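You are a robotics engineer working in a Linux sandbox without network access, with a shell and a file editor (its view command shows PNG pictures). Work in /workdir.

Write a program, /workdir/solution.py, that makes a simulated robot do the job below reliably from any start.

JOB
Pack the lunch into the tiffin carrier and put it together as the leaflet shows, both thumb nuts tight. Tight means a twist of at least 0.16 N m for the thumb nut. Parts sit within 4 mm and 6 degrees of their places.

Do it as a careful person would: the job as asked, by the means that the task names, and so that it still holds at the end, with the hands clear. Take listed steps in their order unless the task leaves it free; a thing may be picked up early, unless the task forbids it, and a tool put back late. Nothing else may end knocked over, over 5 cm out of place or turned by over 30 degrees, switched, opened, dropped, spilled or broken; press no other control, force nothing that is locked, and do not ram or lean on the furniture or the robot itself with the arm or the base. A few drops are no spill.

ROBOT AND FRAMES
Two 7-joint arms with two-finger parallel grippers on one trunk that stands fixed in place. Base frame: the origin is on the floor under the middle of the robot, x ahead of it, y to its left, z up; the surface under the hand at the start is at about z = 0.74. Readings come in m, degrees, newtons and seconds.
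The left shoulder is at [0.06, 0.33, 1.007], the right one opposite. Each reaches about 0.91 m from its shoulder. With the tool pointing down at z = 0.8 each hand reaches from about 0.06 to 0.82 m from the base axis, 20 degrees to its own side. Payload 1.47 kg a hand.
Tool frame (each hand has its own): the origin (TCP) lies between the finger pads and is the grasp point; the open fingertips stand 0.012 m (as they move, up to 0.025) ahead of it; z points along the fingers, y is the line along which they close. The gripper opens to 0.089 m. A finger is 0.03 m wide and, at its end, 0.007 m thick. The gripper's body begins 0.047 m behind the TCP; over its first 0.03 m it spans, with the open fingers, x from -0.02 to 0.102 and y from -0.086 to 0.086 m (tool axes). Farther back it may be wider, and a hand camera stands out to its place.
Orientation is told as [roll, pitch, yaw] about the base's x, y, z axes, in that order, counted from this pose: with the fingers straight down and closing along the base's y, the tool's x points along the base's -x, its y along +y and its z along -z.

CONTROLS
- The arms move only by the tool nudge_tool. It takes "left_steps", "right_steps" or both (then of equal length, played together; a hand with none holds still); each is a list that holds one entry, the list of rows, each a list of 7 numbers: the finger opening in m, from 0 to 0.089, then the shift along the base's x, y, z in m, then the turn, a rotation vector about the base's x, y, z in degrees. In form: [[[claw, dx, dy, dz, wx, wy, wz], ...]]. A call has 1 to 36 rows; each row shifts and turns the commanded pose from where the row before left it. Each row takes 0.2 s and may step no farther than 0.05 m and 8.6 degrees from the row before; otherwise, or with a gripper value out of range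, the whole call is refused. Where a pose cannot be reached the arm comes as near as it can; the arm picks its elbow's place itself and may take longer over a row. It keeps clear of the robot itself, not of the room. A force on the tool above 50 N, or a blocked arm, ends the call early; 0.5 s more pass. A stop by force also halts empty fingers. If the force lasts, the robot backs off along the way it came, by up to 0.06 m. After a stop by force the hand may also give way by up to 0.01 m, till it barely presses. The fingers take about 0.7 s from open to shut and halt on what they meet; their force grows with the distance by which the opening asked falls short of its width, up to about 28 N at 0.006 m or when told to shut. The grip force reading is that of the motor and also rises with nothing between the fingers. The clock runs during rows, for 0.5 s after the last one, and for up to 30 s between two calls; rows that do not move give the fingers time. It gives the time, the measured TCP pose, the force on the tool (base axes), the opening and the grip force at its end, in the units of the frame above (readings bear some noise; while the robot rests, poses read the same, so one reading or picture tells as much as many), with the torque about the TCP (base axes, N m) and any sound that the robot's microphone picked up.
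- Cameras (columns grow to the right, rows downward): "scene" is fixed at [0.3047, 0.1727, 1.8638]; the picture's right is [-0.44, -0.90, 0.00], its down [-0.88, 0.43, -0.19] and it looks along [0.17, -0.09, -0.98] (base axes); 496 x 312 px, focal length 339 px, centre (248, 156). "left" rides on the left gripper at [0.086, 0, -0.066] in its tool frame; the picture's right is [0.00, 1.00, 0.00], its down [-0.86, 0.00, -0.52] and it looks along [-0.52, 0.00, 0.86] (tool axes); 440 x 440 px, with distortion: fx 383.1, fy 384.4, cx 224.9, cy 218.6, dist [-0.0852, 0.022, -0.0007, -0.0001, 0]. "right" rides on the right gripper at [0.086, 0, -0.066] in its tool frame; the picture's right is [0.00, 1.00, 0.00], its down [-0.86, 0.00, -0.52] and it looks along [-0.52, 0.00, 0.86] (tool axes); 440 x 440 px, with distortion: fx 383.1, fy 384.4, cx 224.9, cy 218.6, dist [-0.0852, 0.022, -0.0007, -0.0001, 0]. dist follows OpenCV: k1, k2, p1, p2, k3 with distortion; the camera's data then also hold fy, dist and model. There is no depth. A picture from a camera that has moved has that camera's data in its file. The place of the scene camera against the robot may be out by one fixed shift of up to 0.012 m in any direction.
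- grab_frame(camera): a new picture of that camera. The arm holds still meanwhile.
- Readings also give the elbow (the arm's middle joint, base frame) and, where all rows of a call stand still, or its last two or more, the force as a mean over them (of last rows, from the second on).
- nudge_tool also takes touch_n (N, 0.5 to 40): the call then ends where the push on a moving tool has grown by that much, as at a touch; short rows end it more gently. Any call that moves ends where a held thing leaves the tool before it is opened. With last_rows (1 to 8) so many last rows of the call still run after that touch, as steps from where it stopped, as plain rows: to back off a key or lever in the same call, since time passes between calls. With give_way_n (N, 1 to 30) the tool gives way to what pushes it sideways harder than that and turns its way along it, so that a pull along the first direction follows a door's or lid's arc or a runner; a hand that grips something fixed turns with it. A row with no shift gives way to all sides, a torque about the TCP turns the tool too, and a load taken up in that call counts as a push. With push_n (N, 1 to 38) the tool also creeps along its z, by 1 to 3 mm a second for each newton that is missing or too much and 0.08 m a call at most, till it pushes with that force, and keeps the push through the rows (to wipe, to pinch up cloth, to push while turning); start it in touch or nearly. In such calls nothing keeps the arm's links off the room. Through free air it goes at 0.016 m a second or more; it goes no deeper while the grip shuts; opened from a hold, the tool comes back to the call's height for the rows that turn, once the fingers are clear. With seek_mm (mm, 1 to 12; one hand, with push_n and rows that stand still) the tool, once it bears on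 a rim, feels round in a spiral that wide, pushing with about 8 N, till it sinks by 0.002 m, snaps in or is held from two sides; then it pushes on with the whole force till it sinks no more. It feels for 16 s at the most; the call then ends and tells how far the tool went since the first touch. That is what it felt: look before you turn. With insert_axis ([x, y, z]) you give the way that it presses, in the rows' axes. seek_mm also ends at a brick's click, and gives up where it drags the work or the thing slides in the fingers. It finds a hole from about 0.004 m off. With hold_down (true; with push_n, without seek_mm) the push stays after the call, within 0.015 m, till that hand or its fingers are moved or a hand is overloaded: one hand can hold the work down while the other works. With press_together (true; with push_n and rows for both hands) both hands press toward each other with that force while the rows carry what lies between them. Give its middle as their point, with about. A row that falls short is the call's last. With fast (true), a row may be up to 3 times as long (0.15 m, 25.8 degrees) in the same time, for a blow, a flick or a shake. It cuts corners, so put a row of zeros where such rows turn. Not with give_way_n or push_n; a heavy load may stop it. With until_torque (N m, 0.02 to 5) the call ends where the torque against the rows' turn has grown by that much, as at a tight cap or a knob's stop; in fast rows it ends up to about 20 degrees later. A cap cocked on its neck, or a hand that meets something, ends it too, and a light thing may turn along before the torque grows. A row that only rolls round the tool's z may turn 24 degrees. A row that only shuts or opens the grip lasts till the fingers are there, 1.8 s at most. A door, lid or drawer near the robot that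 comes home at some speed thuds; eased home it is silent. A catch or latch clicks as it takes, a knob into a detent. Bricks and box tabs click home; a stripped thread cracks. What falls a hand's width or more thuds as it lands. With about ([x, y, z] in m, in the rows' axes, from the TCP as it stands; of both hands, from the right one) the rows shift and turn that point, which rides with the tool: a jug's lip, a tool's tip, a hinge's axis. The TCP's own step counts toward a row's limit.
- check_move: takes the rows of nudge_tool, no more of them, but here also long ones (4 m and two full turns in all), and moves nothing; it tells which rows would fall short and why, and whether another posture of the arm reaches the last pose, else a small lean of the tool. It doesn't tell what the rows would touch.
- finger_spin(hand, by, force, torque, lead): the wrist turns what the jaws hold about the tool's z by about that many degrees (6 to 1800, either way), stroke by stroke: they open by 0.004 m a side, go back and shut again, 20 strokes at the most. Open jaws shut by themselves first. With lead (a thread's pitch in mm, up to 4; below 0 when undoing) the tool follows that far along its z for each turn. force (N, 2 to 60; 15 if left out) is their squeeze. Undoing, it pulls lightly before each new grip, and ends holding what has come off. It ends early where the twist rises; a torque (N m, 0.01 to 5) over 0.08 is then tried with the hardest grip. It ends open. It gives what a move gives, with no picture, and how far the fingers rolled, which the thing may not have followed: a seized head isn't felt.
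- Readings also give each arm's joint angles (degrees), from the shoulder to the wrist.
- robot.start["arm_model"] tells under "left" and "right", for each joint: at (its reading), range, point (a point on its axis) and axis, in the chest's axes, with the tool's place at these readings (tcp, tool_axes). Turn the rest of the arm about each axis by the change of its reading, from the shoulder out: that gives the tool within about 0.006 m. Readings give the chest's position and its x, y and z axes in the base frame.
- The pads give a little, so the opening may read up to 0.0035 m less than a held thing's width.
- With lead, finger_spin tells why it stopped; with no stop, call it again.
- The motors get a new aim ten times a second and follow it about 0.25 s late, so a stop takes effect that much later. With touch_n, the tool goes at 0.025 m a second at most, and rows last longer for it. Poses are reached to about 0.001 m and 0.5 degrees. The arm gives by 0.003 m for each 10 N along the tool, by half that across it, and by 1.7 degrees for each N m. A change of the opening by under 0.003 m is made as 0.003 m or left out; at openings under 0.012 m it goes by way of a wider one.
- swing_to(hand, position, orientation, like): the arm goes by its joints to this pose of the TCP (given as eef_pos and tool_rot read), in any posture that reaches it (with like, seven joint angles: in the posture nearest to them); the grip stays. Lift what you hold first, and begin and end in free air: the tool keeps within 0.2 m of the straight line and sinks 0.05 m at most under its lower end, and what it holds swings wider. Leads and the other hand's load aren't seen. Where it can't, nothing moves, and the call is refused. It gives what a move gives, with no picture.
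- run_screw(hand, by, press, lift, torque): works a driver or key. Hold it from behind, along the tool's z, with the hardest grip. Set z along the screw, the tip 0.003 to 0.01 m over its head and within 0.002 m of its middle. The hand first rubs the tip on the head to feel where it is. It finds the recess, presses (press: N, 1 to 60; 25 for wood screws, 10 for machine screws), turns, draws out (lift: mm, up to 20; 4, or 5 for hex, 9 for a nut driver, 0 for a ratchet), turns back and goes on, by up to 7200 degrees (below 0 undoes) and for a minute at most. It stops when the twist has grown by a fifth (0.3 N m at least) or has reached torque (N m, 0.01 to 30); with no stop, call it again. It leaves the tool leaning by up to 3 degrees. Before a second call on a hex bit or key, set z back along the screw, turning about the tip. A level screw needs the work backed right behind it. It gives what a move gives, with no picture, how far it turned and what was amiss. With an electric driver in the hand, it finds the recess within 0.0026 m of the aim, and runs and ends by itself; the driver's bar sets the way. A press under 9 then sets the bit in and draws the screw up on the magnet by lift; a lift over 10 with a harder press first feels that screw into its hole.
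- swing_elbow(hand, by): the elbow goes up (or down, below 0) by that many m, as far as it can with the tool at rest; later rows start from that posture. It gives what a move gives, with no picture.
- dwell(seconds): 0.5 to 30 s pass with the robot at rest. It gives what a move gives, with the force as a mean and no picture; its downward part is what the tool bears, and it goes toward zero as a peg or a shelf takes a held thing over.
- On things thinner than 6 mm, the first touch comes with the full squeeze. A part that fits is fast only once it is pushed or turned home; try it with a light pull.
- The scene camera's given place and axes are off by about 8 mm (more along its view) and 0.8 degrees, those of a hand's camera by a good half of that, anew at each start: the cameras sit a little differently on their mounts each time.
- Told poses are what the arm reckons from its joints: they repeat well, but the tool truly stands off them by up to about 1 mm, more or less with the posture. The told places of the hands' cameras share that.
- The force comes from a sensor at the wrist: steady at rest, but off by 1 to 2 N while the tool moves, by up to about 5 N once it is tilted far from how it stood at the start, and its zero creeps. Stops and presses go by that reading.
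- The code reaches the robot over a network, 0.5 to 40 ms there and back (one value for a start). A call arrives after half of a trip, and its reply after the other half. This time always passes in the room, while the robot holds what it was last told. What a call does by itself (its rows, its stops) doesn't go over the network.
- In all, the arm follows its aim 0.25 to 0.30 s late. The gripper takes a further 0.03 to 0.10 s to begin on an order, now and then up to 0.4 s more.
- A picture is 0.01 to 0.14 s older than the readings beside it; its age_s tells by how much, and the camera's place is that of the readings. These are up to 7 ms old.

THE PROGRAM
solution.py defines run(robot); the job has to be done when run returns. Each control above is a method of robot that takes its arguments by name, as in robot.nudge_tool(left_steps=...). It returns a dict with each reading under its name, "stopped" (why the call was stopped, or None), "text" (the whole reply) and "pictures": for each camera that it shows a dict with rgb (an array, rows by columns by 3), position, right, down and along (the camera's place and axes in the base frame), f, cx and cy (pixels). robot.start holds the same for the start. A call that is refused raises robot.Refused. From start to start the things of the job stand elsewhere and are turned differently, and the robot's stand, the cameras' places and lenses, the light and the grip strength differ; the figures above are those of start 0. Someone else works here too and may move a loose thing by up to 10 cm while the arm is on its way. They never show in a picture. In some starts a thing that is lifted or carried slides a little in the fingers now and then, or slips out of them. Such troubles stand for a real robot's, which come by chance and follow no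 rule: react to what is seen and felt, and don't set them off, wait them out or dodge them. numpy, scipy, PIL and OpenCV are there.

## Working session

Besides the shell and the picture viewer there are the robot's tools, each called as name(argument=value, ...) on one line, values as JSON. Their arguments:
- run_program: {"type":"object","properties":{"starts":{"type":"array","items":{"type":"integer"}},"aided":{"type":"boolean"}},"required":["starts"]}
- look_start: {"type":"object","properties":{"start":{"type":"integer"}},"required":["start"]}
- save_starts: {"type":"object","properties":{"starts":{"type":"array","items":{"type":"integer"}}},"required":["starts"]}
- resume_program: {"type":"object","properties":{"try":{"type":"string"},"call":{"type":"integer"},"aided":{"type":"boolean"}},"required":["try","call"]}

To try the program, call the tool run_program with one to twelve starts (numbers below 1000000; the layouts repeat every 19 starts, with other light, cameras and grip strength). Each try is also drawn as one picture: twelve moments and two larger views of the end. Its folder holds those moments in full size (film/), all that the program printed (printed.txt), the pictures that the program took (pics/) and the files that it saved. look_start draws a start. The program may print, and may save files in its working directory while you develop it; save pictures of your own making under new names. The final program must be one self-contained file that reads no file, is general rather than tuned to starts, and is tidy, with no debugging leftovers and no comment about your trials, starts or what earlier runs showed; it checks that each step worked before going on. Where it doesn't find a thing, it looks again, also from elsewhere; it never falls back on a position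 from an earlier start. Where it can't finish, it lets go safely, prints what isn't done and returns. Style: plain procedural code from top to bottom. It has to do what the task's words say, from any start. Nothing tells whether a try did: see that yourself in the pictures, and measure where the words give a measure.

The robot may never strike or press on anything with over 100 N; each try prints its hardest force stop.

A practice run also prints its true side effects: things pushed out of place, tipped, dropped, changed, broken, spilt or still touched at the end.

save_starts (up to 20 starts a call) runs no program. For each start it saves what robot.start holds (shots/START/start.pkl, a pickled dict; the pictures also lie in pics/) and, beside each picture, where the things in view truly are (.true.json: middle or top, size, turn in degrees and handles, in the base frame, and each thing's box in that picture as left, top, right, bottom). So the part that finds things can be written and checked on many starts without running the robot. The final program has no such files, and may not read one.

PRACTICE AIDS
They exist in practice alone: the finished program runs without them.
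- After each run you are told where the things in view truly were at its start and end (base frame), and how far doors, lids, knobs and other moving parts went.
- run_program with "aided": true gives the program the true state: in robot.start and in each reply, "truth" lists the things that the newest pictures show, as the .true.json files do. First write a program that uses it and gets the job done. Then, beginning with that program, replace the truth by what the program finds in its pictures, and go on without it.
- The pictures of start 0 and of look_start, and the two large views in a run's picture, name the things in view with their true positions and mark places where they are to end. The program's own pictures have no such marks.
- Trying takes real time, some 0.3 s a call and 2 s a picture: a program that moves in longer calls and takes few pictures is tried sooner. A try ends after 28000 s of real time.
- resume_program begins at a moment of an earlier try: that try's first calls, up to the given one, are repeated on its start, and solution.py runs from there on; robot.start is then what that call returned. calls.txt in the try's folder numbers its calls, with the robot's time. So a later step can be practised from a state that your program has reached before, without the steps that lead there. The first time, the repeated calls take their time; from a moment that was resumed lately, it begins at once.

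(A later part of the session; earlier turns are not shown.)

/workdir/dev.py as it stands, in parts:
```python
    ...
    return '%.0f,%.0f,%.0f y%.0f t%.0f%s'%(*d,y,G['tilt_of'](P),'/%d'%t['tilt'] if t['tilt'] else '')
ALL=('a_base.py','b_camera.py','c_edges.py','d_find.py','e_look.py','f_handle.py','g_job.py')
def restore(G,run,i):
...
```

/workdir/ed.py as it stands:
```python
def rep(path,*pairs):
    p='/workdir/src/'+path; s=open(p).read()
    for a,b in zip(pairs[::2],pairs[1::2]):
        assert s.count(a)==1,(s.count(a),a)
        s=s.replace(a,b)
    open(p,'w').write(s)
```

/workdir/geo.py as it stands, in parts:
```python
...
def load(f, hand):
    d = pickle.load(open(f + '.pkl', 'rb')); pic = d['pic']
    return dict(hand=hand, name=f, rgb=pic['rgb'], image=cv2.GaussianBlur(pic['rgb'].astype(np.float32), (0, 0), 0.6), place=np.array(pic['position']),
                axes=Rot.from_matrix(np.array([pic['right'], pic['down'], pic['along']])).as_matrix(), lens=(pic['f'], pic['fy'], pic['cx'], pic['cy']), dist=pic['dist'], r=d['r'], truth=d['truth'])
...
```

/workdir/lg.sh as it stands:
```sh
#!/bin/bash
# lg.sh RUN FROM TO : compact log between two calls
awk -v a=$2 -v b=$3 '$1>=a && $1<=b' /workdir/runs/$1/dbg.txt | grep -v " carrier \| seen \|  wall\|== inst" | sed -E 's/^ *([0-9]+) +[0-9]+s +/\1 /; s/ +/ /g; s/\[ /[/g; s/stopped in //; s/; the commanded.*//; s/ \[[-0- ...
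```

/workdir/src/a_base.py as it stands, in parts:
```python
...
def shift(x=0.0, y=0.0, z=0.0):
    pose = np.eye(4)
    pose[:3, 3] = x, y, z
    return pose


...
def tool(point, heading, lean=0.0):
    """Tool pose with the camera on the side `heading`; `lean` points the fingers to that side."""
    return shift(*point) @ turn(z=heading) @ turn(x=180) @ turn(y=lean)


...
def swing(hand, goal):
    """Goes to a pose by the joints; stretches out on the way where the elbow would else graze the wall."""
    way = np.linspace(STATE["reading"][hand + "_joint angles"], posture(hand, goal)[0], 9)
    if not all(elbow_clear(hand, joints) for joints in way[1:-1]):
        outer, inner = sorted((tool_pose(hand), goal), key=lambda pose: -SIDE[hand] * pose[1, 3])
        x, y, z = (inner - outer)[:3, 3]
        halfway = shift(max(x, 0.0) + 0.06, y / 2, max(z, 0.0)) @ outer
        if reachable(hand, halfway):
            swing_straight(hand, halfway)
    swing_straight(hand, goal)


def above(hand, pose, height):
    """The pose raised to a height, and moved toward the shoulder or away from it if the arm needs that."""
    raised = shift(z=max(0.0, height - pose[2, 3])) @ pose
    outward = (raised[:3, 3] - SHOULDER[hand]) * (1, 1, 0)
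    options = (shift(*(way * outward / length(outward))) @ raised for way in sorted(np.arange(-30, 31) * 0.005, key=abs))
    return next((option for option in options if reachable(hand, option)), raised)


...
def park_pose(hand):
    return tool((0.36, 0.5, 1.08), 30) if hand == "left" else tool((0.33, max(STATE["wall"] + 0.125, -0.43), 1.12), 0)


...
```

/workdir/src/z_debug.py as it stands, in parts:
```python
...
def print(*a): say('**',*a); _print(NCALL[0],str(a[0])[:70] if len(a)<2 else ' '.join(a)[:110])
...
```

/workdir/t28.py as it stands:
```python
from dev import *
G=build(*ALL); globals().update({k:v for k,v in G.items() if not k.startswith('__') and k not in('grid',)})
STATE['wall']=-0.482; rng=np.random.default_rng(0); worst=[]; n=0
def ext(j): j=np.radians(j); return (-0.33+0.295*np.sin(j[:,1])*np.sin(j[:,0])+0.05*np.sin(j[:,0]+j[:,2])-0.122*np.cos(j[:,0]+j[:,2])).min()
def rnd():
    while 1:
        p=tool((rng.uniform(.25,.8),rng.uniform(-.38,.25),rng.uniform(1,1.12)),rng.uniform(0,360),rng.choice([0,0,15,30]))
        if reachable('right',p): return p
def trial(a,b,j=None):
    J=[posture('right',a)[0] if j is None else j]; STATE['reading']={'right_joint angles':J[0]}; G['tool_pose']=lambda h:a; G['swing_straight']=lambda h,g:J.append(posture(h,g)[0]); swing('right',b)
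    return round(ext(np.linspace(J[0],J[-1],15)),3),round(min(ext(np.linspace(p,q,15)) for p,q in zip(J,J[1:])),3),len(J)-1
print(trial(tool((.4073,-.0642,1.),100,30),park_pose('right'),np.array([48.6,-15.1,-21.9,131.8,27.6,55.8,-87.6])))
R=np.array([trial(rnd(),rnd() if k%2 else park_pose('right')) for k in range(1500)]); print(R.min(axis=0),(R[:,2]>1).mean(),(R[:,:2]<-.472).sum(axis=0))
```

```bash
cd /workdir && ./lg.sh 032_start52 640 790; python - <<'EOF'
from dev import *
L=pickle.load(open('runs/032_start52/log.pkl','rb'))
for i,l in enumerate(L[:141]):
    if i>118: print(i,l['call'],l['tag'],l['tool'][:3,3].round(3),'%.0f'%np.degrees(np.arctan2(l['tool'][1,0],l['tool'][0,0])),[(t['name'][-6:],t['centre'],t['tilt']) for t in l['truth'] if 'handle' in t['name'] or 'lid' in t['name']])
EOF
```

```text
648 look right noodles at [0.529 -0.156 0.765] err [-0.2 0.3 0. ] y-1.7 t0/0
656 near noodles True 120 m1.16 d2.4
670 take right noodles fit True c0.38 at [0.528 -0.157 0.765] err [-0.6 -0.7 0. ] y-2.0 t0/0 gap 0.0504 4.8
673 held 121 moved [-0. 0. 0.] [0. 0. 0.] m0.00 [-0.1 1.6 0.6] y-0.5 t0/0
677 lower 72.7 left 0.2 z 0.8777
692 confirm noodles m1.05 fit [-1.2 -0.7 0. ] -1 t0 seat [-0.1 1.1 0. ] y0.3 t0/0
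707 look right lid at [0.542 -0.294 0.764] err [-0.2 0.3 0.5] y0.0 t0/0
715 near lid False 131 m0.00 d0.0
715 take right lid fit False c0.00 at [0.542 -0.294 0.764] err [-0.2 0.4 0.5] y0.0 t0/0 gap 0.0389 0.0
733 look right lid at [0.598 -0.231 0.764] err [-0.3 0.2 0.5] y0.0 t0/0
741 near lid True 138 m0.65 d0.6
755 take right lid fit True c0.01 at [0.598 -0.231 0.764] err [-0.3 0.2 0.5] y0.0 t0/0 gap 0.0207 27.7
758 held 139 moved [-0.1 -0.6 -0.6] [-0.2 1.5 -0. ] m0.95 [-0. 0.7 -1.1] y0.0 t1/1
769 lower 26.9 left 2.2 z 0.9255
784 confirm lid m0.96 fit [-0.7 -0.7 -0.2] -0 t0 seat [-0.5 0.8 0.5] y0.0 t0/0
119 652 hover noodles [ 0.53  -0.15   0.864] -108 [('in lid', [0.542, -0.294, 0.764], 0), ('handle', [0.652, -0.236, 0.788], 0)]
120 656 hover noodles [ 0.53  -0.15   0.808] -109 [('in lid', [0.542, -0.294, 0.764], 0), ('handle', [0.652, -0.236, 0.788], 0)]
121 673 held noodles [0.563 0.006 1.   ] 90 [('in lid', [0.542, -0.294, 0.764], 0), ('handle', [0.652, -0.236, 0.788], 0)]
122 686 carrier [0.528 0.007 1.028] 180 [('in lid', [0.542, -0.294, 0.764], 0), ('handle', [0.652, -0.236, 0.788], 0)]
123 689 carrier [0.571 0.014 1.032] 40 [('in lid', [0.542, -0.294, 0.764], 0), ('handle', [0.652, -0.236, 0.788], 0)]
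124 692 carrier [ 0.59  -0.016  1.028] -40 [('in lid', [0.542, -0.294, 0.764], 0), ('handle', [0.652, -0.236, 0.788], 0)]
125 695 carrier [ 0.59  -0.016  1.028] -40 [('in lid', [0.542, -0.294, 0.764], 0), ('handle', [0.652, -0.236, 0.788], 0)]
126 698 carrier [0.571 0.014 1.033] 40 [('in lid', [0.542, -0.294, 0.764], 0), ('handle', [0.652, -0.236, 0.788], 0)]
127 701 carrier [0.528 0.007 1.028] -180 [('in lid', [0.542, -0.294, 0.764], 0), ('handle', [0.652, -0.236, 0.788], 0)]
128 704 look lid [ 0.569 -0.247  1.001] 60 [('in lid', [0.542, -0.294, 0.764], 0), ('handle', [0.652, -0.236, 0.788], 0)]
129 707 look lid [ 0.583 -0.328  1.002] -40 [('in lid', [0.542, -0.294, 0.764], 0), ('handle', [0.652, -0.236, 0.788], 0)]
130 711 hover lid [ 0.542 -0.294  0.874] -0 [('in lid', [0.542, -0.294, 0.764], 0), ('handle', [0.652, -0.236, 0.788], 0)]
131 715 hover lid [ 0.542 -0.294  0.818] -0 [('in lid', [0.598, -0.231, 0.764], 0), ('handle', [0.652, -0.236, 0.788], 0)]
132 721 carrier [ 0.59  -0.015  1.028] -40 [('in lid', [0.598, -0.231, 0.764], 0), ('handle', [0.652, -0.236, 0.788], 0)]
133 724 carrier [0.571 0.015 1.033] 40 [('in lid', [0.598, -0.231, 0.764], 0), ('handle', [0.652, -0.236, 0.788], 0)]
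134 727 carrier [0.527 0.008 1.029] -180 [('in lid', [0.598, -0.231, 0.764], 0), ('handle', [0.652, -0.236, 0.788], 0)]
135 730 look lid [ 0.569 -0.247  1.   ] 60 [('in lid', [0.598, -0.231, 0.764], 0), ('handle', [0.652, -0.236, 0.788], 0)]
136 733 look lid [ 0.584 -0.328  1.001] -40 [('in lid', [0.598, -0.231, 0.764], 0), ('handle', [0.652, -0.236, 0.788], 0)]
137 737 hover lid [ 0.597 -0.231  0.873] -0 [('in lid', [0.598, -0.231, 0.764], 0), ('handle', [0.652, -0.236, 0.788], 0)]
138 741 hover lid [ 0.597 -0.231  0.818] -0 [('in lid', [0.598, -0.231, 0.764], 0), ('handle', [0.652, -0.236, 0.788], 0)]
139 758 held lid [0.564 0.006 1.   ] 29 [('in lid', [0.564, 0.006, 0.976], 1), ('handle', [0.696, -0.234, 0.755], 102)]
140 778 carrier [ 0.59  -0.016  1.029] -40 [('in lid', [0.563, 0.006, 0.901], 0), ('handle', [0.696, -0.234, 0.755], 102)]
```

```bash
cd /workdir && python - <<'EOF'
from ed import rep
rep('a_base.py','''        halfway = shift(max(x, 0.0) + 0.06, y / 2, max(z, 0.0)) @ outer
''','''        halfway = above(hand, shift(max(x, 0.0) + 0.12, y / 2) @ outer, inner[2, 3])
''','''        x, y, z = (inner - outer)[:3, 3]
''','''        x, y = (inner - outer)[:2, 3]
''')
EOF
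cat >> t28.py <<'EOF'
print(trial(tool((.3742,-.1151,1.0723),180,0),park_pose('right'),np.array([47.6,-19.4,-11.0,118.8,-3.7,80.4,-142.2])))
EOF
python t28.py; ./lg.sh 032_start54 290 430; echo; ./lg.sh 032_start54 915 1010; echo;  ./lg.sh 032_start56 240 330; ./lg.sh 032_start56 985 1200; grep " carrier " runs/032_start56/dbg.txt | awk '$1>900' | sed -E 's/ +/ /g' | cut -d' ' -f2,5,6,11-14 | tr '\n' ';'
```

```text
(np.float64(-0.492), np.float64(-0.474), 2)
[-0.484 -0.484  1.   ] 0.10266666666666667 [18 10]
(np.float64(-0.488), np.float64(-0.47), 2)
298 look right parcel 1 at [0.423 -0.363 0.754] err [-1.3 1. -5. ] y1.1 t0/18
306 near parcel 1 True 57 m0.73 d0.8
322 take right parcel 1 fit True c0.42 at [0.423 -0.364 0.754] err [-0.9 0.2 -5. ] y-1.0 t0/18 gap 0.0504 4.5
325 held 58 moved [0. 0. 0.] [-0. -0. 0.] m0.00 [-0.8 -1.2 -5. ] y2.7 t7/18
332 lower 163.2 left 0.6 z 0.7875
348 confirm parcel 1 m0.60 fit [4.1 -0.8 0. ] -1 t0 seat [-1.4 -4. 0. ] y1.6 t0/0
348 ** Setback: the parcel 1 does not sit at its place.
402 confirm parcel 1 m0.60 fit [3.9 -0.8 0. ] -1 t0 seat [-1.4 -4. 0. ] y1.5 t0/0
417 ** Setback: the parcel 2 is not where it was.

917 near lid True 176 m1.00 d0.3
930 ** Setback: the lid slipped out of the fingers.
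992 look right lid at [0.617 -0.324 0.764] err [-0.1 0.1 0.5] y0.0 t0/0
1000 near lid True 196 m1.00 d0.2
1010 take right lid fit True c0.00 at [0.617 -0.324 0.764] err [-0.2 -0.1 0.5] y0.0 t0/0 gap 0.0207 28.0

242 near green tier True 46 m0.72 d1.6
255 ** Setback: the green tier slipped out of the fingers.
311 look left frame at [0.552 -0.039 0.848] err [0.5 2.1 0.2] y0.3 t0/0
318 near frame True 64 m0.77 d4.5
985 confirm handle m0.82 fit [0.6 -0.3 0.2] 1 t0 seat [-0.5 -0.2 0. ] y-0.8 t0/0
1001 look left nut 1 at [0.794 0.252 0.747] err [1.1 2.2 0. ] y0.0 t0/0
1009 near nut 1 True 182 m0.85 d1.4
1010 ** Setback: the fingers met something at the nut 1.
1073 look left nut 1 at [0.794 0.252 0.747] err [1.1 1.8 0. ] y0.0 t0/0
1081 near nut 1 True 202 m0.90 d1.4
1089 take left nut 1 move True c0.54 at [0.794 0.252 0.747] err [0.6 2. 0. ] y0.0 t0/0 gap 0.023 25.3
1093 held 203 moved [0.9 0.2 1.2] [0. -1.1 0. ] m1.00 [0.7 1. 1. ] y0.0 t1/0
1099 lower 28.0 left 4.4 z 0.7694
1106 put nut 1 [0.544 0.146 0.74 ]
1121 look left nut 1 at [0.544 0.146 0.747] err [1.5 1.4 0. ] y0.0 t0/0
1129 near nut 1 True 210 m0.96 d1.0
1139 take left nut 1 fit True c0.01 at [0.543 0.146 0.747] err [1.4 1.1 0. ] y0.0 t0/0 gap 0.0237 25.6
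1142 held 211 moved [0.7 0. 1.5] [0. -0.4 -0. ] m0.98 [0.9 0.9 1.2] y0.0 t1/0
1142 rod [-0.7 0.6] m0.79
1152 lower 10.5 left 3.1 z 0.9712
1155 held 212 moved [0.6 -0. 1. ] [0.1 -0.7 -0. ] m0.96 [2.4 0.7 2.3] y0.0 t0/1
1165 lower 10.5 left 0.9 z 0.9683
1166 lower 5.5 left 5.5 z 0.9683
1176 spin 0.06 1080.0 7 [0.5665, 0.0282, 0.9655]
1177 spin 0.06 900.0 6 [0.566, 0.0281, 0.962]
1178 stop finger_spin the twist at the wrist rose to the torque asked for
1178 spin 0.06 183.0 4 [0.5662, 0.028, 0.9613]
1193 confirm nut 1 m0.34 fit [-1.3 -77.7 -39.8] 89 t0 seat [1.2 1.4 0. ] y0.0 t0/0
1193 ** Setback: the nut 1 does not sit at its place.
923 right 165 ] 73.45 m0.69/0.61 [-0.;932 right 168 ] 73.36 m0.65/0.60 [-0.;985 right 176 ] 72.21 m0.53/0.54 [-0.5;995 left 179 ] 73.27 m0.48/0.54 [1.3;1359s 199 [ 73.42 m0.51/0.63 [0.8 1.;1421s 207 [ 73.55 m0.43/0.52 [1.4 0.5;1661s view of its place: the carrier;1747s view of its place: the carrier;1756s the carrier was.;1840s view of its place: the carrier;1849s the carrier was.;1944s view of its place: the carrier;1953s the carrier was.;2046s view of its place: the carrier;2054s the carrier was.;2128s 332 [ 74.04 m0.49/0.70 [2.1 1.8;2138s 335 [ 73.79 m0.44/0.53 [0.6 1.6;2212s the carrier was.;2271s the carrier was.;2328s the carrier was.;2388s 401 [ 73.82 m0.47/0.66 [1.9 2.;2635s 410 [ 73.66 m0.53/0.64 [1.3 0.6;2644s 413 [ 73.58 m0.51/0.60 [1.3 0.4;2741s 418 [ 72.65 m0.68/0.83 [-0.5 0.5;2788s 422 [ 72.83 m0.49/0.58 [1.3 1.4;2839s 426 [ 72.24 m0.71/0.87 [0.1 0.1;2890s carrier is are tight.;
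```

```bash
cd /workdir && wc -l src/*.py && ls runs | tail -20
```

```text
031 (resume 8) ok, stroke 0.22-0.27. swing() now uses a halfway pose near the wall. Next: aided debug run on 44,50-56.
032 (aided 44,50-56): 44 failed (pink tier slipped, then carrier not found), 52 failed (handle fallen), 56 many 'carrier not where it was', 50 arm blocked at call 3.
  377 src/a_base.py
   59 src/b_camera.py
  267 src/c_edges.py
  244 src/d_find.py
  132 src/e_look.py
  270 src/f_handle.py
  413 src/g_job.py
   61 src/z_collect.py
  102 src/z_debug.py
   15 src/z_drops.py
   13 src/z_exp.py
 1953 total
025_start6
026_start6
027_start6
028_start11
029_start10
029_start2
029_start4
029_start5
029_start8
029_start9
030_start5
031_start8
032_start44
032_start50
032_start51
032_start52
032_start53
032_start54
032_start55
032_start56
```

```bash
cd /workdir && cat src/a_base.py src/b_camera.py
```

```text
"""Packs the lunch into the tiffin carrier and assembles it in the order of the leaflet.

Poses are 4x4 matrices in the base frame. A part's own frame has its origin in the middle of its
underside, z up and x along the line of the rods (for food: along the direction that the jaws do not close in).
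"""
import itertools

import cv2
import numpy as np
from scipy.optimize import minimize
from scipy.signal import fftconvolve
from scipy.spatial.transform import Rotation

HANDS = ("left", "right")
SIDE = {"left": 1, "right": -1}
ACROSS = {"left": 0.17, "right": 0.28}  # how far a hand may cross to the side of the other one, which is parked there
SHOULDER = {hand: np.array([0.06, 0.33 * SIDE[hand], 1.007]) for hand in HANDS}
TABLE = 0.74
BOARD_THICKNESS = 0.01
TRAVEL_HEIGHT = 1.0
IDLE_OPENING = 0.089
CAMERA = np.array([0.086, 0.0, -0.066])
SIGHT = np.array([-0.42, 0.0, 0.907])
ROD_OFFSET = 0.077
ROD_TOP = 0.1965
UP = np.array([0.0, 0.0, 1.0])
SEATS = {  # the parts in the leaflet's order, with the height of each one's underside over that of the frame
    "green tier": 0.005, "parcel 1": 0.012, "parcel 2": 0.012, "yellow tier": 0.053, "red pot": 0.06, "blue pot": 0.06,
    "pink tier": 0.101, "noodles": 0.108, "lid": 0.147, "handle": 0.143, "nut 1": 0.183, "nut 2": 0.183}

STATE = {"opening": {}, "mount": {hand: np.zeros(8) for hand in HANDS}, "gains": {hand: np.ones(3) for hand in HANDS},
         "packed": {}, "brought": {}, "surveys": 0, "boards": [], "wall": -0.475, "fixtures": np.zeros((0, 3))}
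PLACES = {}


class Setback(Exception):
    """A step did not work; the caller may try it again."""


# ---------------------------------------------------------------- geometry

def shift(x=0.0, y=0.0, z=0.0):
    pose = np.eye(4)
    pose[:3, 3] = x, y, z
    return pose


def turn(x=0.0, y=0.0, z=0.0):
    """Pose turned by a rotation vector in degrees."""
    pose = np.eye(4)
    pose[:3, :3] = cv2.Rodrigues(np.radians([x, y, z]))[0]
    return pose


def varied(pose, change):
    return pose @ shift(*change[:3]) @ turn(*change[3:])


def tool(point, heading, lean=0.0):
    """Tool pose with the camera on the side `heading`; `lean` points the fingers to that side."""
    return shift(*point) @ turn(z=heading) @ turn(x=180) @ turn(y=lean)


def apply(pose, points):
    return points @ pose[:3, :3].T + pose[:3, 3]


def inverse(pose):
    return np.linalg.inv(pose)


def heading_of(vector):
    return np.degrees(np.arctan2(vector[1], vector[0]))


def tilt_of(pose):
    return np.degrees(np.arccos(np.clip(pose[2, 2], -1, 1)))


def rotation_between(start, end):
    return Rotation.from_matrix(end[:3, :3] @ start[:3, :3].T).as_rotvec(degrees=True)


def length(vector):
    return np.linalg.norm(vector, axis=-1)


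def ring(radius, z, count=24, x=0.0):
    angle = np.arange(count) * 2 * np.pi / count
    return np.c_[x + radius * np.cos(angle), radius * np.sin(angle), np.full(count, z)]


def corners(box):
    return np.array(list(itertools.product(*np.reshape(box, (3, 2)))))


def rectangle(size, z=0.0):
    return np.array([(x * size[0] / 2, y * size[1] / 2, z) for x, y in ((1, 1), (1, -1), (-1, -1), (-1, 1))])


# ---------------------------------------------------------------- shapes

def stacked(*layers):
    return np.vstack(layers)


def both_ends(points):
    return np.vstack([points + (ROD_OFFSET, 0, 0), points - (ROD_OFFSET, 0, 0)])


SHAPES = {
    "frame": stacked(ring(0.061, 0.0, 48), both_ends(ring(0.01, 0.005, 8)),
                     *[both_ends(ring(0.003, z, 4)) for z in np.linspace(0.01, ROD_TOP, 24)]),
    "tier": stacked(*[ring(0.062, z, 64) for z in (0.0, 0.018, 0.035, 0.052)], both_ends(ring(0.009, 0.041, 8))),
    "parcel": stacked(*[corners([-0.019, 0.019, -0.026, 0.026, 0, 0.028]) * (a, b, 1) for a in (0, 1) for b in (0, 0.5, 1)]),
    "pot": stacked(ring(0.02, 0.0), ring(0.021, 0.023), ring(0.021, 0.031)),
    "noodles": stacked(*[ring(0.0265, z) * (1.66, 1, 1) for z in (0.0, 0.015, 0.03)]),
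    "lid": stacked(ring(0.057, 0.0), ring(0.0622, 0.009, 48), ring(0.04, 0.014), ring(0.0104, 0.029, 8)),
    "handle": stacked(*[both_ends(ring(0.009, z, 8)) for z in (0.0, 0.02, 0.04)],
                      *[corners([x, x, -0.008, 0.008, 0.04, 0.076 if abs(x) < 0.045 else 0.04]) for x in np.arange(-0.07, 0.071, 0.01)]),
    "nut": stacked(ring(0.008, 0.0, 16), ring(0.012, 0.0045), ring(0.012, 0.014)),
}
DIVIDER = np.linspace((0, -0.058, 0.025), (0, 0.058, 0.025), 30)


def kind_of(name):
    return next(word for word in name.split() if word in SHAPES)


def sort_of(name):
    return name.rstrip(" 12")


def middle(name, pose):
    return apply(pose, SHAPES[kind_of(name)][:, 2].max() / 2 * UP)


def cloud_of(name):
    return apply(PLACES[name], SHAPES[kind_of(name)])


def top_part():
    """The uppermost round part of the carrier as it stands."""
    return ["frame", *[name for name in STATE["packed"] if kind_of(name) in ("tier", "lid")]][-1]


def fingertip(opening):
    """How far the fingertips stand ahead of the TCP."""
    return 0.025 - 0.013 * (opening / 0.089) ** 3.1


def finger_boxes(opening):
    tip, inner = fingertip(opening), opening / 2
    layers = [(0.015, 0.007, tip - 0.010, tip), (0.015, 0.014, tip - 0.036, tip - 0.010),
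              (0.015, 0.03, tip - 0.06, tip - 0.036), (0.01, 0.05, -0.1, tip - 0.06)]
    return [[-x, x, *sorted((side * inner, side * (inner + y))), back, front] for x, y, back, front in layers for side in (1, -1)]


def gripper_boxes(opening):
    """Boxes (x from, x to, y from, y to, z from, z to) round fingers, body, camera, its strut and the wrist."""
    return np.array(finger_boxes(opening) + [
        [-0.025, 0.025, -0.052, 0.052, -0.08, -0.045], [-0.056, 0.038, -0.052, 0.052, -0.15, -0.078],
        [0.073, 0.109, -0.013, 0.013, -0.095, -0.059], [0.037, 0.085, -0.006, 0.006, -0.125, -0.085],
        [-0.04, 0.04, -0.04, 0.04, -0.18, -0.15], [-0.05, 0.05, -0.05, 0.05, -0.3, -0.18]])


# ---------------------------------------------------------------- room to move in

def table_height(points, margin=0.0):
    """Height of the table or board at each point, with the boards grown by a margin."""
    height = np.full(len(points), TABLE)
    for pose, size in STATE["boards"]:
        local = apply(inverse(pose), points)[:, :2]
        height[(np.abs(local) < size / 2 + margin).all(axis=1)] = TABLE + BOARD_THICKNESS
    return height


def ground_height(points, margin=0.0):
    """Height of what bears a thing at each point: the table, a board or the carrier's top."""
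    height = table_height(points, margin)
    if STATE["packed"]:
        top = PLACES[top_part()]
        height[length(points[:, :2] - top[:2, 3]) < 0.062] = top[2, 3] + (0.013 if top_part() == "lid" else 0.007)
    return height


def obstacles(*ignored):
    divider = [apply(PLACES[top_part()], DIVIDER)] if top_part() in ("green tier", "yellow tier") else []
    return np.vstack([cloud_of(name) for name in PLACES if name not in ignored] + divider + [STATE["fixtures"]])


def in_carrier(name):
    return bool(STATE["packed"]) and length((middle(name, PLACES[name]) - PLACES["frame"][:3, 3])[:2]) < 0.06


def clearance(pose, opening, cloud):
    """Distance from the gripper to the nearest point of a cloud, 0.03 at the most."""
    local = apply(inverse(pose), cloud)
    local = local[(np.abs(local[:, :2]) < 0.14).all(axis=1) & (local[:, 2] < 0.055)][:, None]
    boxes = gripper_boxes(opening)
    return length(np.maximum(np.maximum(boxes[:, ::2] - local, local - boxes[:, 1::2]), 0)).min(initial=0.03)


def posture(hand, pose):
    """Joint angles with the arm in an upright plane, and the distance from shoulder to wrist."""
    upper, fore = 0.2977, 0.3512
    z = pose[:3, 2]
    flange = pose[:3, 3] - 0.247 * z - SHOULDER[hand]
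    azimuth = np.arctan2(flange[1], flange[0])
    outward = np.array([np.cos(azimuth), np.sin(azimuth), 0])
    across = np.cross([-outward[1], outward[0], 0], z)
    across = -across / length(across)
    wrist = flange - 0.076 * across
    span = length(wrist)
    bend = np.arccos(np.clip((span ** 2 - upper ** 2 - fore ** 2) / (2 * upper * fore), -1, 1))
    shoulder = np.arctan2(wrist @ outward, wrist[2]) - np.arctan2(fore * np.sin(bend), upper + fore * np.cos(bend)) - np.radians(10.16)
    elbow = bend + np.radians(22.93)
    pitch = np.arctan2(z @ outward, z[2]) % (2 * np.pi) - shoulder - elbow
    roll = np.arctan2(np.cross(across, pose[:3, 0]) @ z, across @ pose[:3, 0])
    return np.degrees([-SIDE[hand] * azimuth, shoulder, 0, elbow, 0, pitch, -SIDE[hand] * roll]), span


def elbow_clear(hand, joints):
    """True if the elbow, which stands out behind the shoulder, keeps off the wall."""
    out = -0.295 * np.sin(np.radians(joints[1])) * np.sin(np.radians(joints[0]))
    return out < (min(0.15, -0.455 - STATE["wall"]) if hand == "right" else 0.15)


def reachable(hand, pose):
    """True if the arm gets there neither stretched nor folded, clear of the other arm and with its elbow off the wall."""
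    if (SIDE[hand] * apply(pose, np.array([(0, 0, 0), (0.05, 0, -0.07), (0, 0, -0.25)]))[:, 1]).min() < -ACROSS[hand]:
        return False
    joints, span = posture(hand, pose)
    return 0.25 < span < 0.638 and joints[1] > -55 and elbow_clear(hand, joints) and joints[3] < 172 and abs(joints[6]) < 160


# ---------------------------------------------------------------- moving

def command(name, **arguments):
    robot = STATE["robot"]
    try:
        STATE["reading"] = getattr(robot, name)(**arguments)
    except robot.Refused as refusal:
        raise Setback(f"{name} was refused: {refusal}")
    stopped = STATE["reading"]["stopped"]
    if STATE.get("hold") and "left the tool" in str(stopped):
        raise Setback(f"the {STATE.pop('hold')['name']} slipped out of the fingers")
    return stopped


def tool_pose(hand):
    reading = STATE["reading"]
    pose = shift(*reading[hand + "_eef_pos"])
    pose[:3, :3] = Rotation.from_euler("xyz", reading[hand + "_tool_rot"], degrees=True).as_matrix()
    return pose @ turn(y=180)


def gap(hand):
    return STATE["reading"][hand + "_finger_gap"]


def play(hand, steps, **options):
    """Runs steps (shift and turn) with the hand's present opening; tells why they stopped, if they did."""
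    rows = [[float(value) for value in (STATE["opening"][hand], *step)] for step in steps]
    for first in range(0, len(rows), 36):
        stopped = command("nudge_tool", **{hand + "_steps": [rows[first:first + 36]]}, **options)
        if stopped:
            return stopped
    return None


def set_opening(hand, opening):
    STATE["opening"][hand] = opening
    play(hand, [np.zeros(6)] * 2)


def move(hand, goal, step=0.035, **options):
    """Straight move that ends at rest."""
    now = tool_pose(hand)
    change = np.r_[goal[:3, 3] - now[:3, 3], rotation_between(now, goal)]
    count = int(max(1, np.ceil(length(change[:3]) / step), np.ceil(length(change[3:]) / 7)))
    return play(hand, [change / count] * count + [np.zeros(6)], **options)


def settle(hand, goal):
    """Moves to a pose as exactly as the arm can."""
    for _ in range(4):
        if move(hand, goal, step=0.02):
            raise Setback(f"the {hand} hand met something")
        play(hand, [np.zeros(6)])
        if length(tool_pose(hand)[:3, 3] - goal[:3, 3]) < 0.0004 and length(rotation_between(tool_pose(hand), goal)) < 0.25:
            return


def swing_straight(hand, goal):
    angles = Rotation.from_matrix((goal @ turn(y=180))[:3, :3]).as_euler("xyz", degrees=True)
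    stopped = command("swing_to", hand=hand, position=goal[:3, 3].tolist(), orientation=angles.tolist(),
                      like=posture(hand, goal)[0].tolist())
    if length(tool_pose(hand)[:3, 3] - goal[:3, 3]) > 0.01:
        raise Setback(f"the {hand} arm did not arrive: {stopped}")


def swing(hand, goal):
    """Goes to a pose by the joints; stretches out on the way where the elbow would else graze the wall."""
    way = np.linspace(STATE["reading"][hand + "_joint angles"], posture(hand, goal)[0], 9)
    if not all(elbow_clear(hand, joints) for joints in way[1:-1]):
        outer, inner = sorted((tool_pose(hand), goal), key=lambda pose: -SIDE[hand] * pose[1, 3])
        x, y = (inner - outer)[:2, 3]
        halfway = above(hand, shift(max(x, 0.0) + 0.12, y / 2) @ outer, inner[2, 3])
        if reachable(hand, halfway):
            swing_straight(hand, halfway)
    swing_straight(hand, goal)


def above(hand, pose, height):
    """The pose raised to a height, and moved toward the shoulder or away from it if the arm needs that."""
    raised = shift(z=max(0.0, height - pose[2, 3])) @ pose
    outward = (raised[:3, 3] - SHOULDER[hand]) * (1, 1, 0)
    options = (shift(*(way * outward / length(outward))) @ raised for way in sorted(np.arange(-30, 31) * 0.005, key=abs))
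    return next((option for option in options if reachable(hand, option)), raised)


def rise(hand, height=TRAVEL_HEIGHT):
    for level in (tool_pose(hand)[2, 3] + 0.04, tool_pose(hand)[2, 3] + 0.12, height):
        if tool_pose(hand)[2, 3] < height - 0.005:
            move(hand, above(hand, tool_pose(hand), min(level, height)))


def park_pose(hand):
    return tool((0.36, 0.5, 1.08), 30) if hand == "left" else tool((0.33, max(STATE["wall"] + 0.125, -0.43), 1.12), 0)


def park(hand):
    if length(tool_pose(hand)[:3, 3] - park_pose(hand)[:3, 3]) > 0.015:
        rise(hand)
        swing(hand, park_pose(hand))


def other(hand):
    return HANDS[hand == "left"]


def travel(hand, goal, height=TRAVEL_HEIGHT):
    """Goes up, across over everything on the table, and down to the goal."""
    park(other(hand))
    rise(hand, height)
    swing(hand, above(hand, goal, height))
    if goal[2, 3] < height and move(hand, goal):
        raise Setback(f"the {hand} hand met something on its way down")


def view_poses(hand, target, count, distances=(), leans=(0, 15, 30, 45), first=0):
    """Reachable tool poses that show the target unhidden from well spread directions."""
    cloud = obstacles()
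    screens = cloud[length(cloud - target) > 0.03] - target
    options = []
    for heading, lean in itertools.product(range(first, first + 360, 20), leans):
        pose = tool((0, 0, 0), heading, lean)
        ray, eye = pose[:3, :3] @ SIGHT, pose[:3, :3] @ CAMERA
        lowest = max(0.16, (TRAVEL_HEIGHT + 0.001 + eye[2] - target[2]) / -ray[2])
        hidden = ((screens @ ray < 0) & (length(np.cross(screens, ray)) < 0.012)).sum() > 2
        for distance in distances or (lowest,):
            pose = tool(target - ray * distance - eye, heading, lean)
            inside = SIDE[hand] * (pose[1, 3] - 0.25 * pose[1, 2]) < max(SIDE[hand] * target[1] + 0.03, 0.33)
            if inside and reachable(hand, pose) and clearance(pose, IDLE_OPENING, cloud) > 0.025:
                joints = posture(hand, pose)[0]
                effort = lean / 200 + abs(joints[6]) / 900 + hidden
                options.append((pose, np.r_[ray, 0.2 * pose[:3, 0], 4 * distance * bool(distances)], effort, joints[6]))
    if len(options) < count:
        raise Setback(f"the {hand} camera cannot be brought to see {target.round(2)}")
    pairs = itertools.combinations(options, 2)
    chosen = list(max(pairs, key=lambda pair: min(0.7, length(pair[0][1] - pair[1][1])) - pair[0][2] - pair[1][2]))
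    while len(chosen) < count:
        chosen.append(max(options, key=lambda option: min(length(option[1] - c[1]) for c in chosen) - option[2]))
    chosen.sort(key=lambda option: option[3] * (1 if STATE["reading"][hand + "_joint angles"][6] < 0 else -1))
    return [option[0] for option in chosen]


# ---------------------------------------------------------------- pictures

def camera_pose(view):
    """The told camera pose, put right by the measured mount (shift, turn) and the lean of the real tool."""
    mount = STATE["mount"][view["hand"]]
    pivot = shift(*view["tool"][:3, 3]) @ turn(z=heading_of(view["tool"][:3, 3] - SHOULDER[view["hand"]]))
    return pivot @ turn(*mount[6:]) @ inverse(pivot) @ varied(view["told"], mount[:6])


def project(view, points):
    local = apply(inverse(view["camera"]), points)
    flat = local[:, :2] / np.maximum(local[:, 2:], 1e-3)
    square = np.minimum((flat ** 2).sum(axis=1, keepdims=True), 2.0)
    k1, k2, p1, p2, k3 = view["distortion"]
    bent = flat * (1 + square * (k1 + square * (k2 + square * k3)) + 2 * flat @ [[p2], [p1]]) + square * (p2, p1)
    return bent * view["focal"] + view["centre"]


def point_seen(view, pixel, z):
    """The point at height z that a pixel shows."""
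    matrix = np.array([[view["focal"][0], 0, view["centre"][0]], [0, view["focal"][1], view["centre"][1]], [0, 0, 1]])
    flat = cv2.undistortPoints(np.reshape(pixel, (1, 1, 2)).astype(float), matrix, view["distortion"]).ravel()
    camera = view["camera"]
    ray = camera[:3, :3] @ (*flat, 1)
    return camera[:3, 3] + ray * (z - camera[2, 3]) / min(ray[2], -1e-3)


def sample(image, pixels):
    pixels = pixels.astype(np.float32)
    return cv2.remap(image, pixels[..., 0], pixels[..., 1], cv2.INTER_LINEAR)


def outline_mask(view, points):
    mask = np.zeros(view["rgb"].shape[:2], np.uint8)
    return cv2.fillConvexPoly(mask, cv2.convexHull(np.clip(project(view, points), -3000, 3000).round().astype(np.int32)), 1)


def aimed(view):
    """Sets a view's camera pose and the mask of what the fingers leave free."""
    view["camera"] = camera_pose(view)
    fingers = sum(outline_mask(view, apply(view["tool"], corners(box))) for box in finger_boxes(view["opening"])[:6])
    view["free"] = cv2.erode((fingers == 0).astype(np.uint8), np.ones((7, 7)), borderValue=0)
    return view


def make_view(hand, shot, pose, opening):
    told = shift(*shot["position"])
    told[:3, :3] = Rotation.from_matrix(np.transpose([shot["right"], shot["down"], shot["along"]])).as_matrix()
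    view = {"hand": hand, "told": told, "tool": pose, "opening": opening, "rgb": shot["rgb"], "distortion": np.array(shot["dist"], float),
            "focal": np.array([shot["f"], shot["fy"]]), "centre": np.array([shot["cx"], shot["cy"]]),
            "image": cv2.GaussianBlur(shot["rgb"].astype(np.float32), (0, 0), 0.7)}
    return aimed(view)


def take_picture(hand):
    play(hand, [np.zeros(6)])
    return make_view(hand, STATE["robot"].grab_frame(camera=hand)["pictures"][hand], tool_pose(hand), gap(hand))
```

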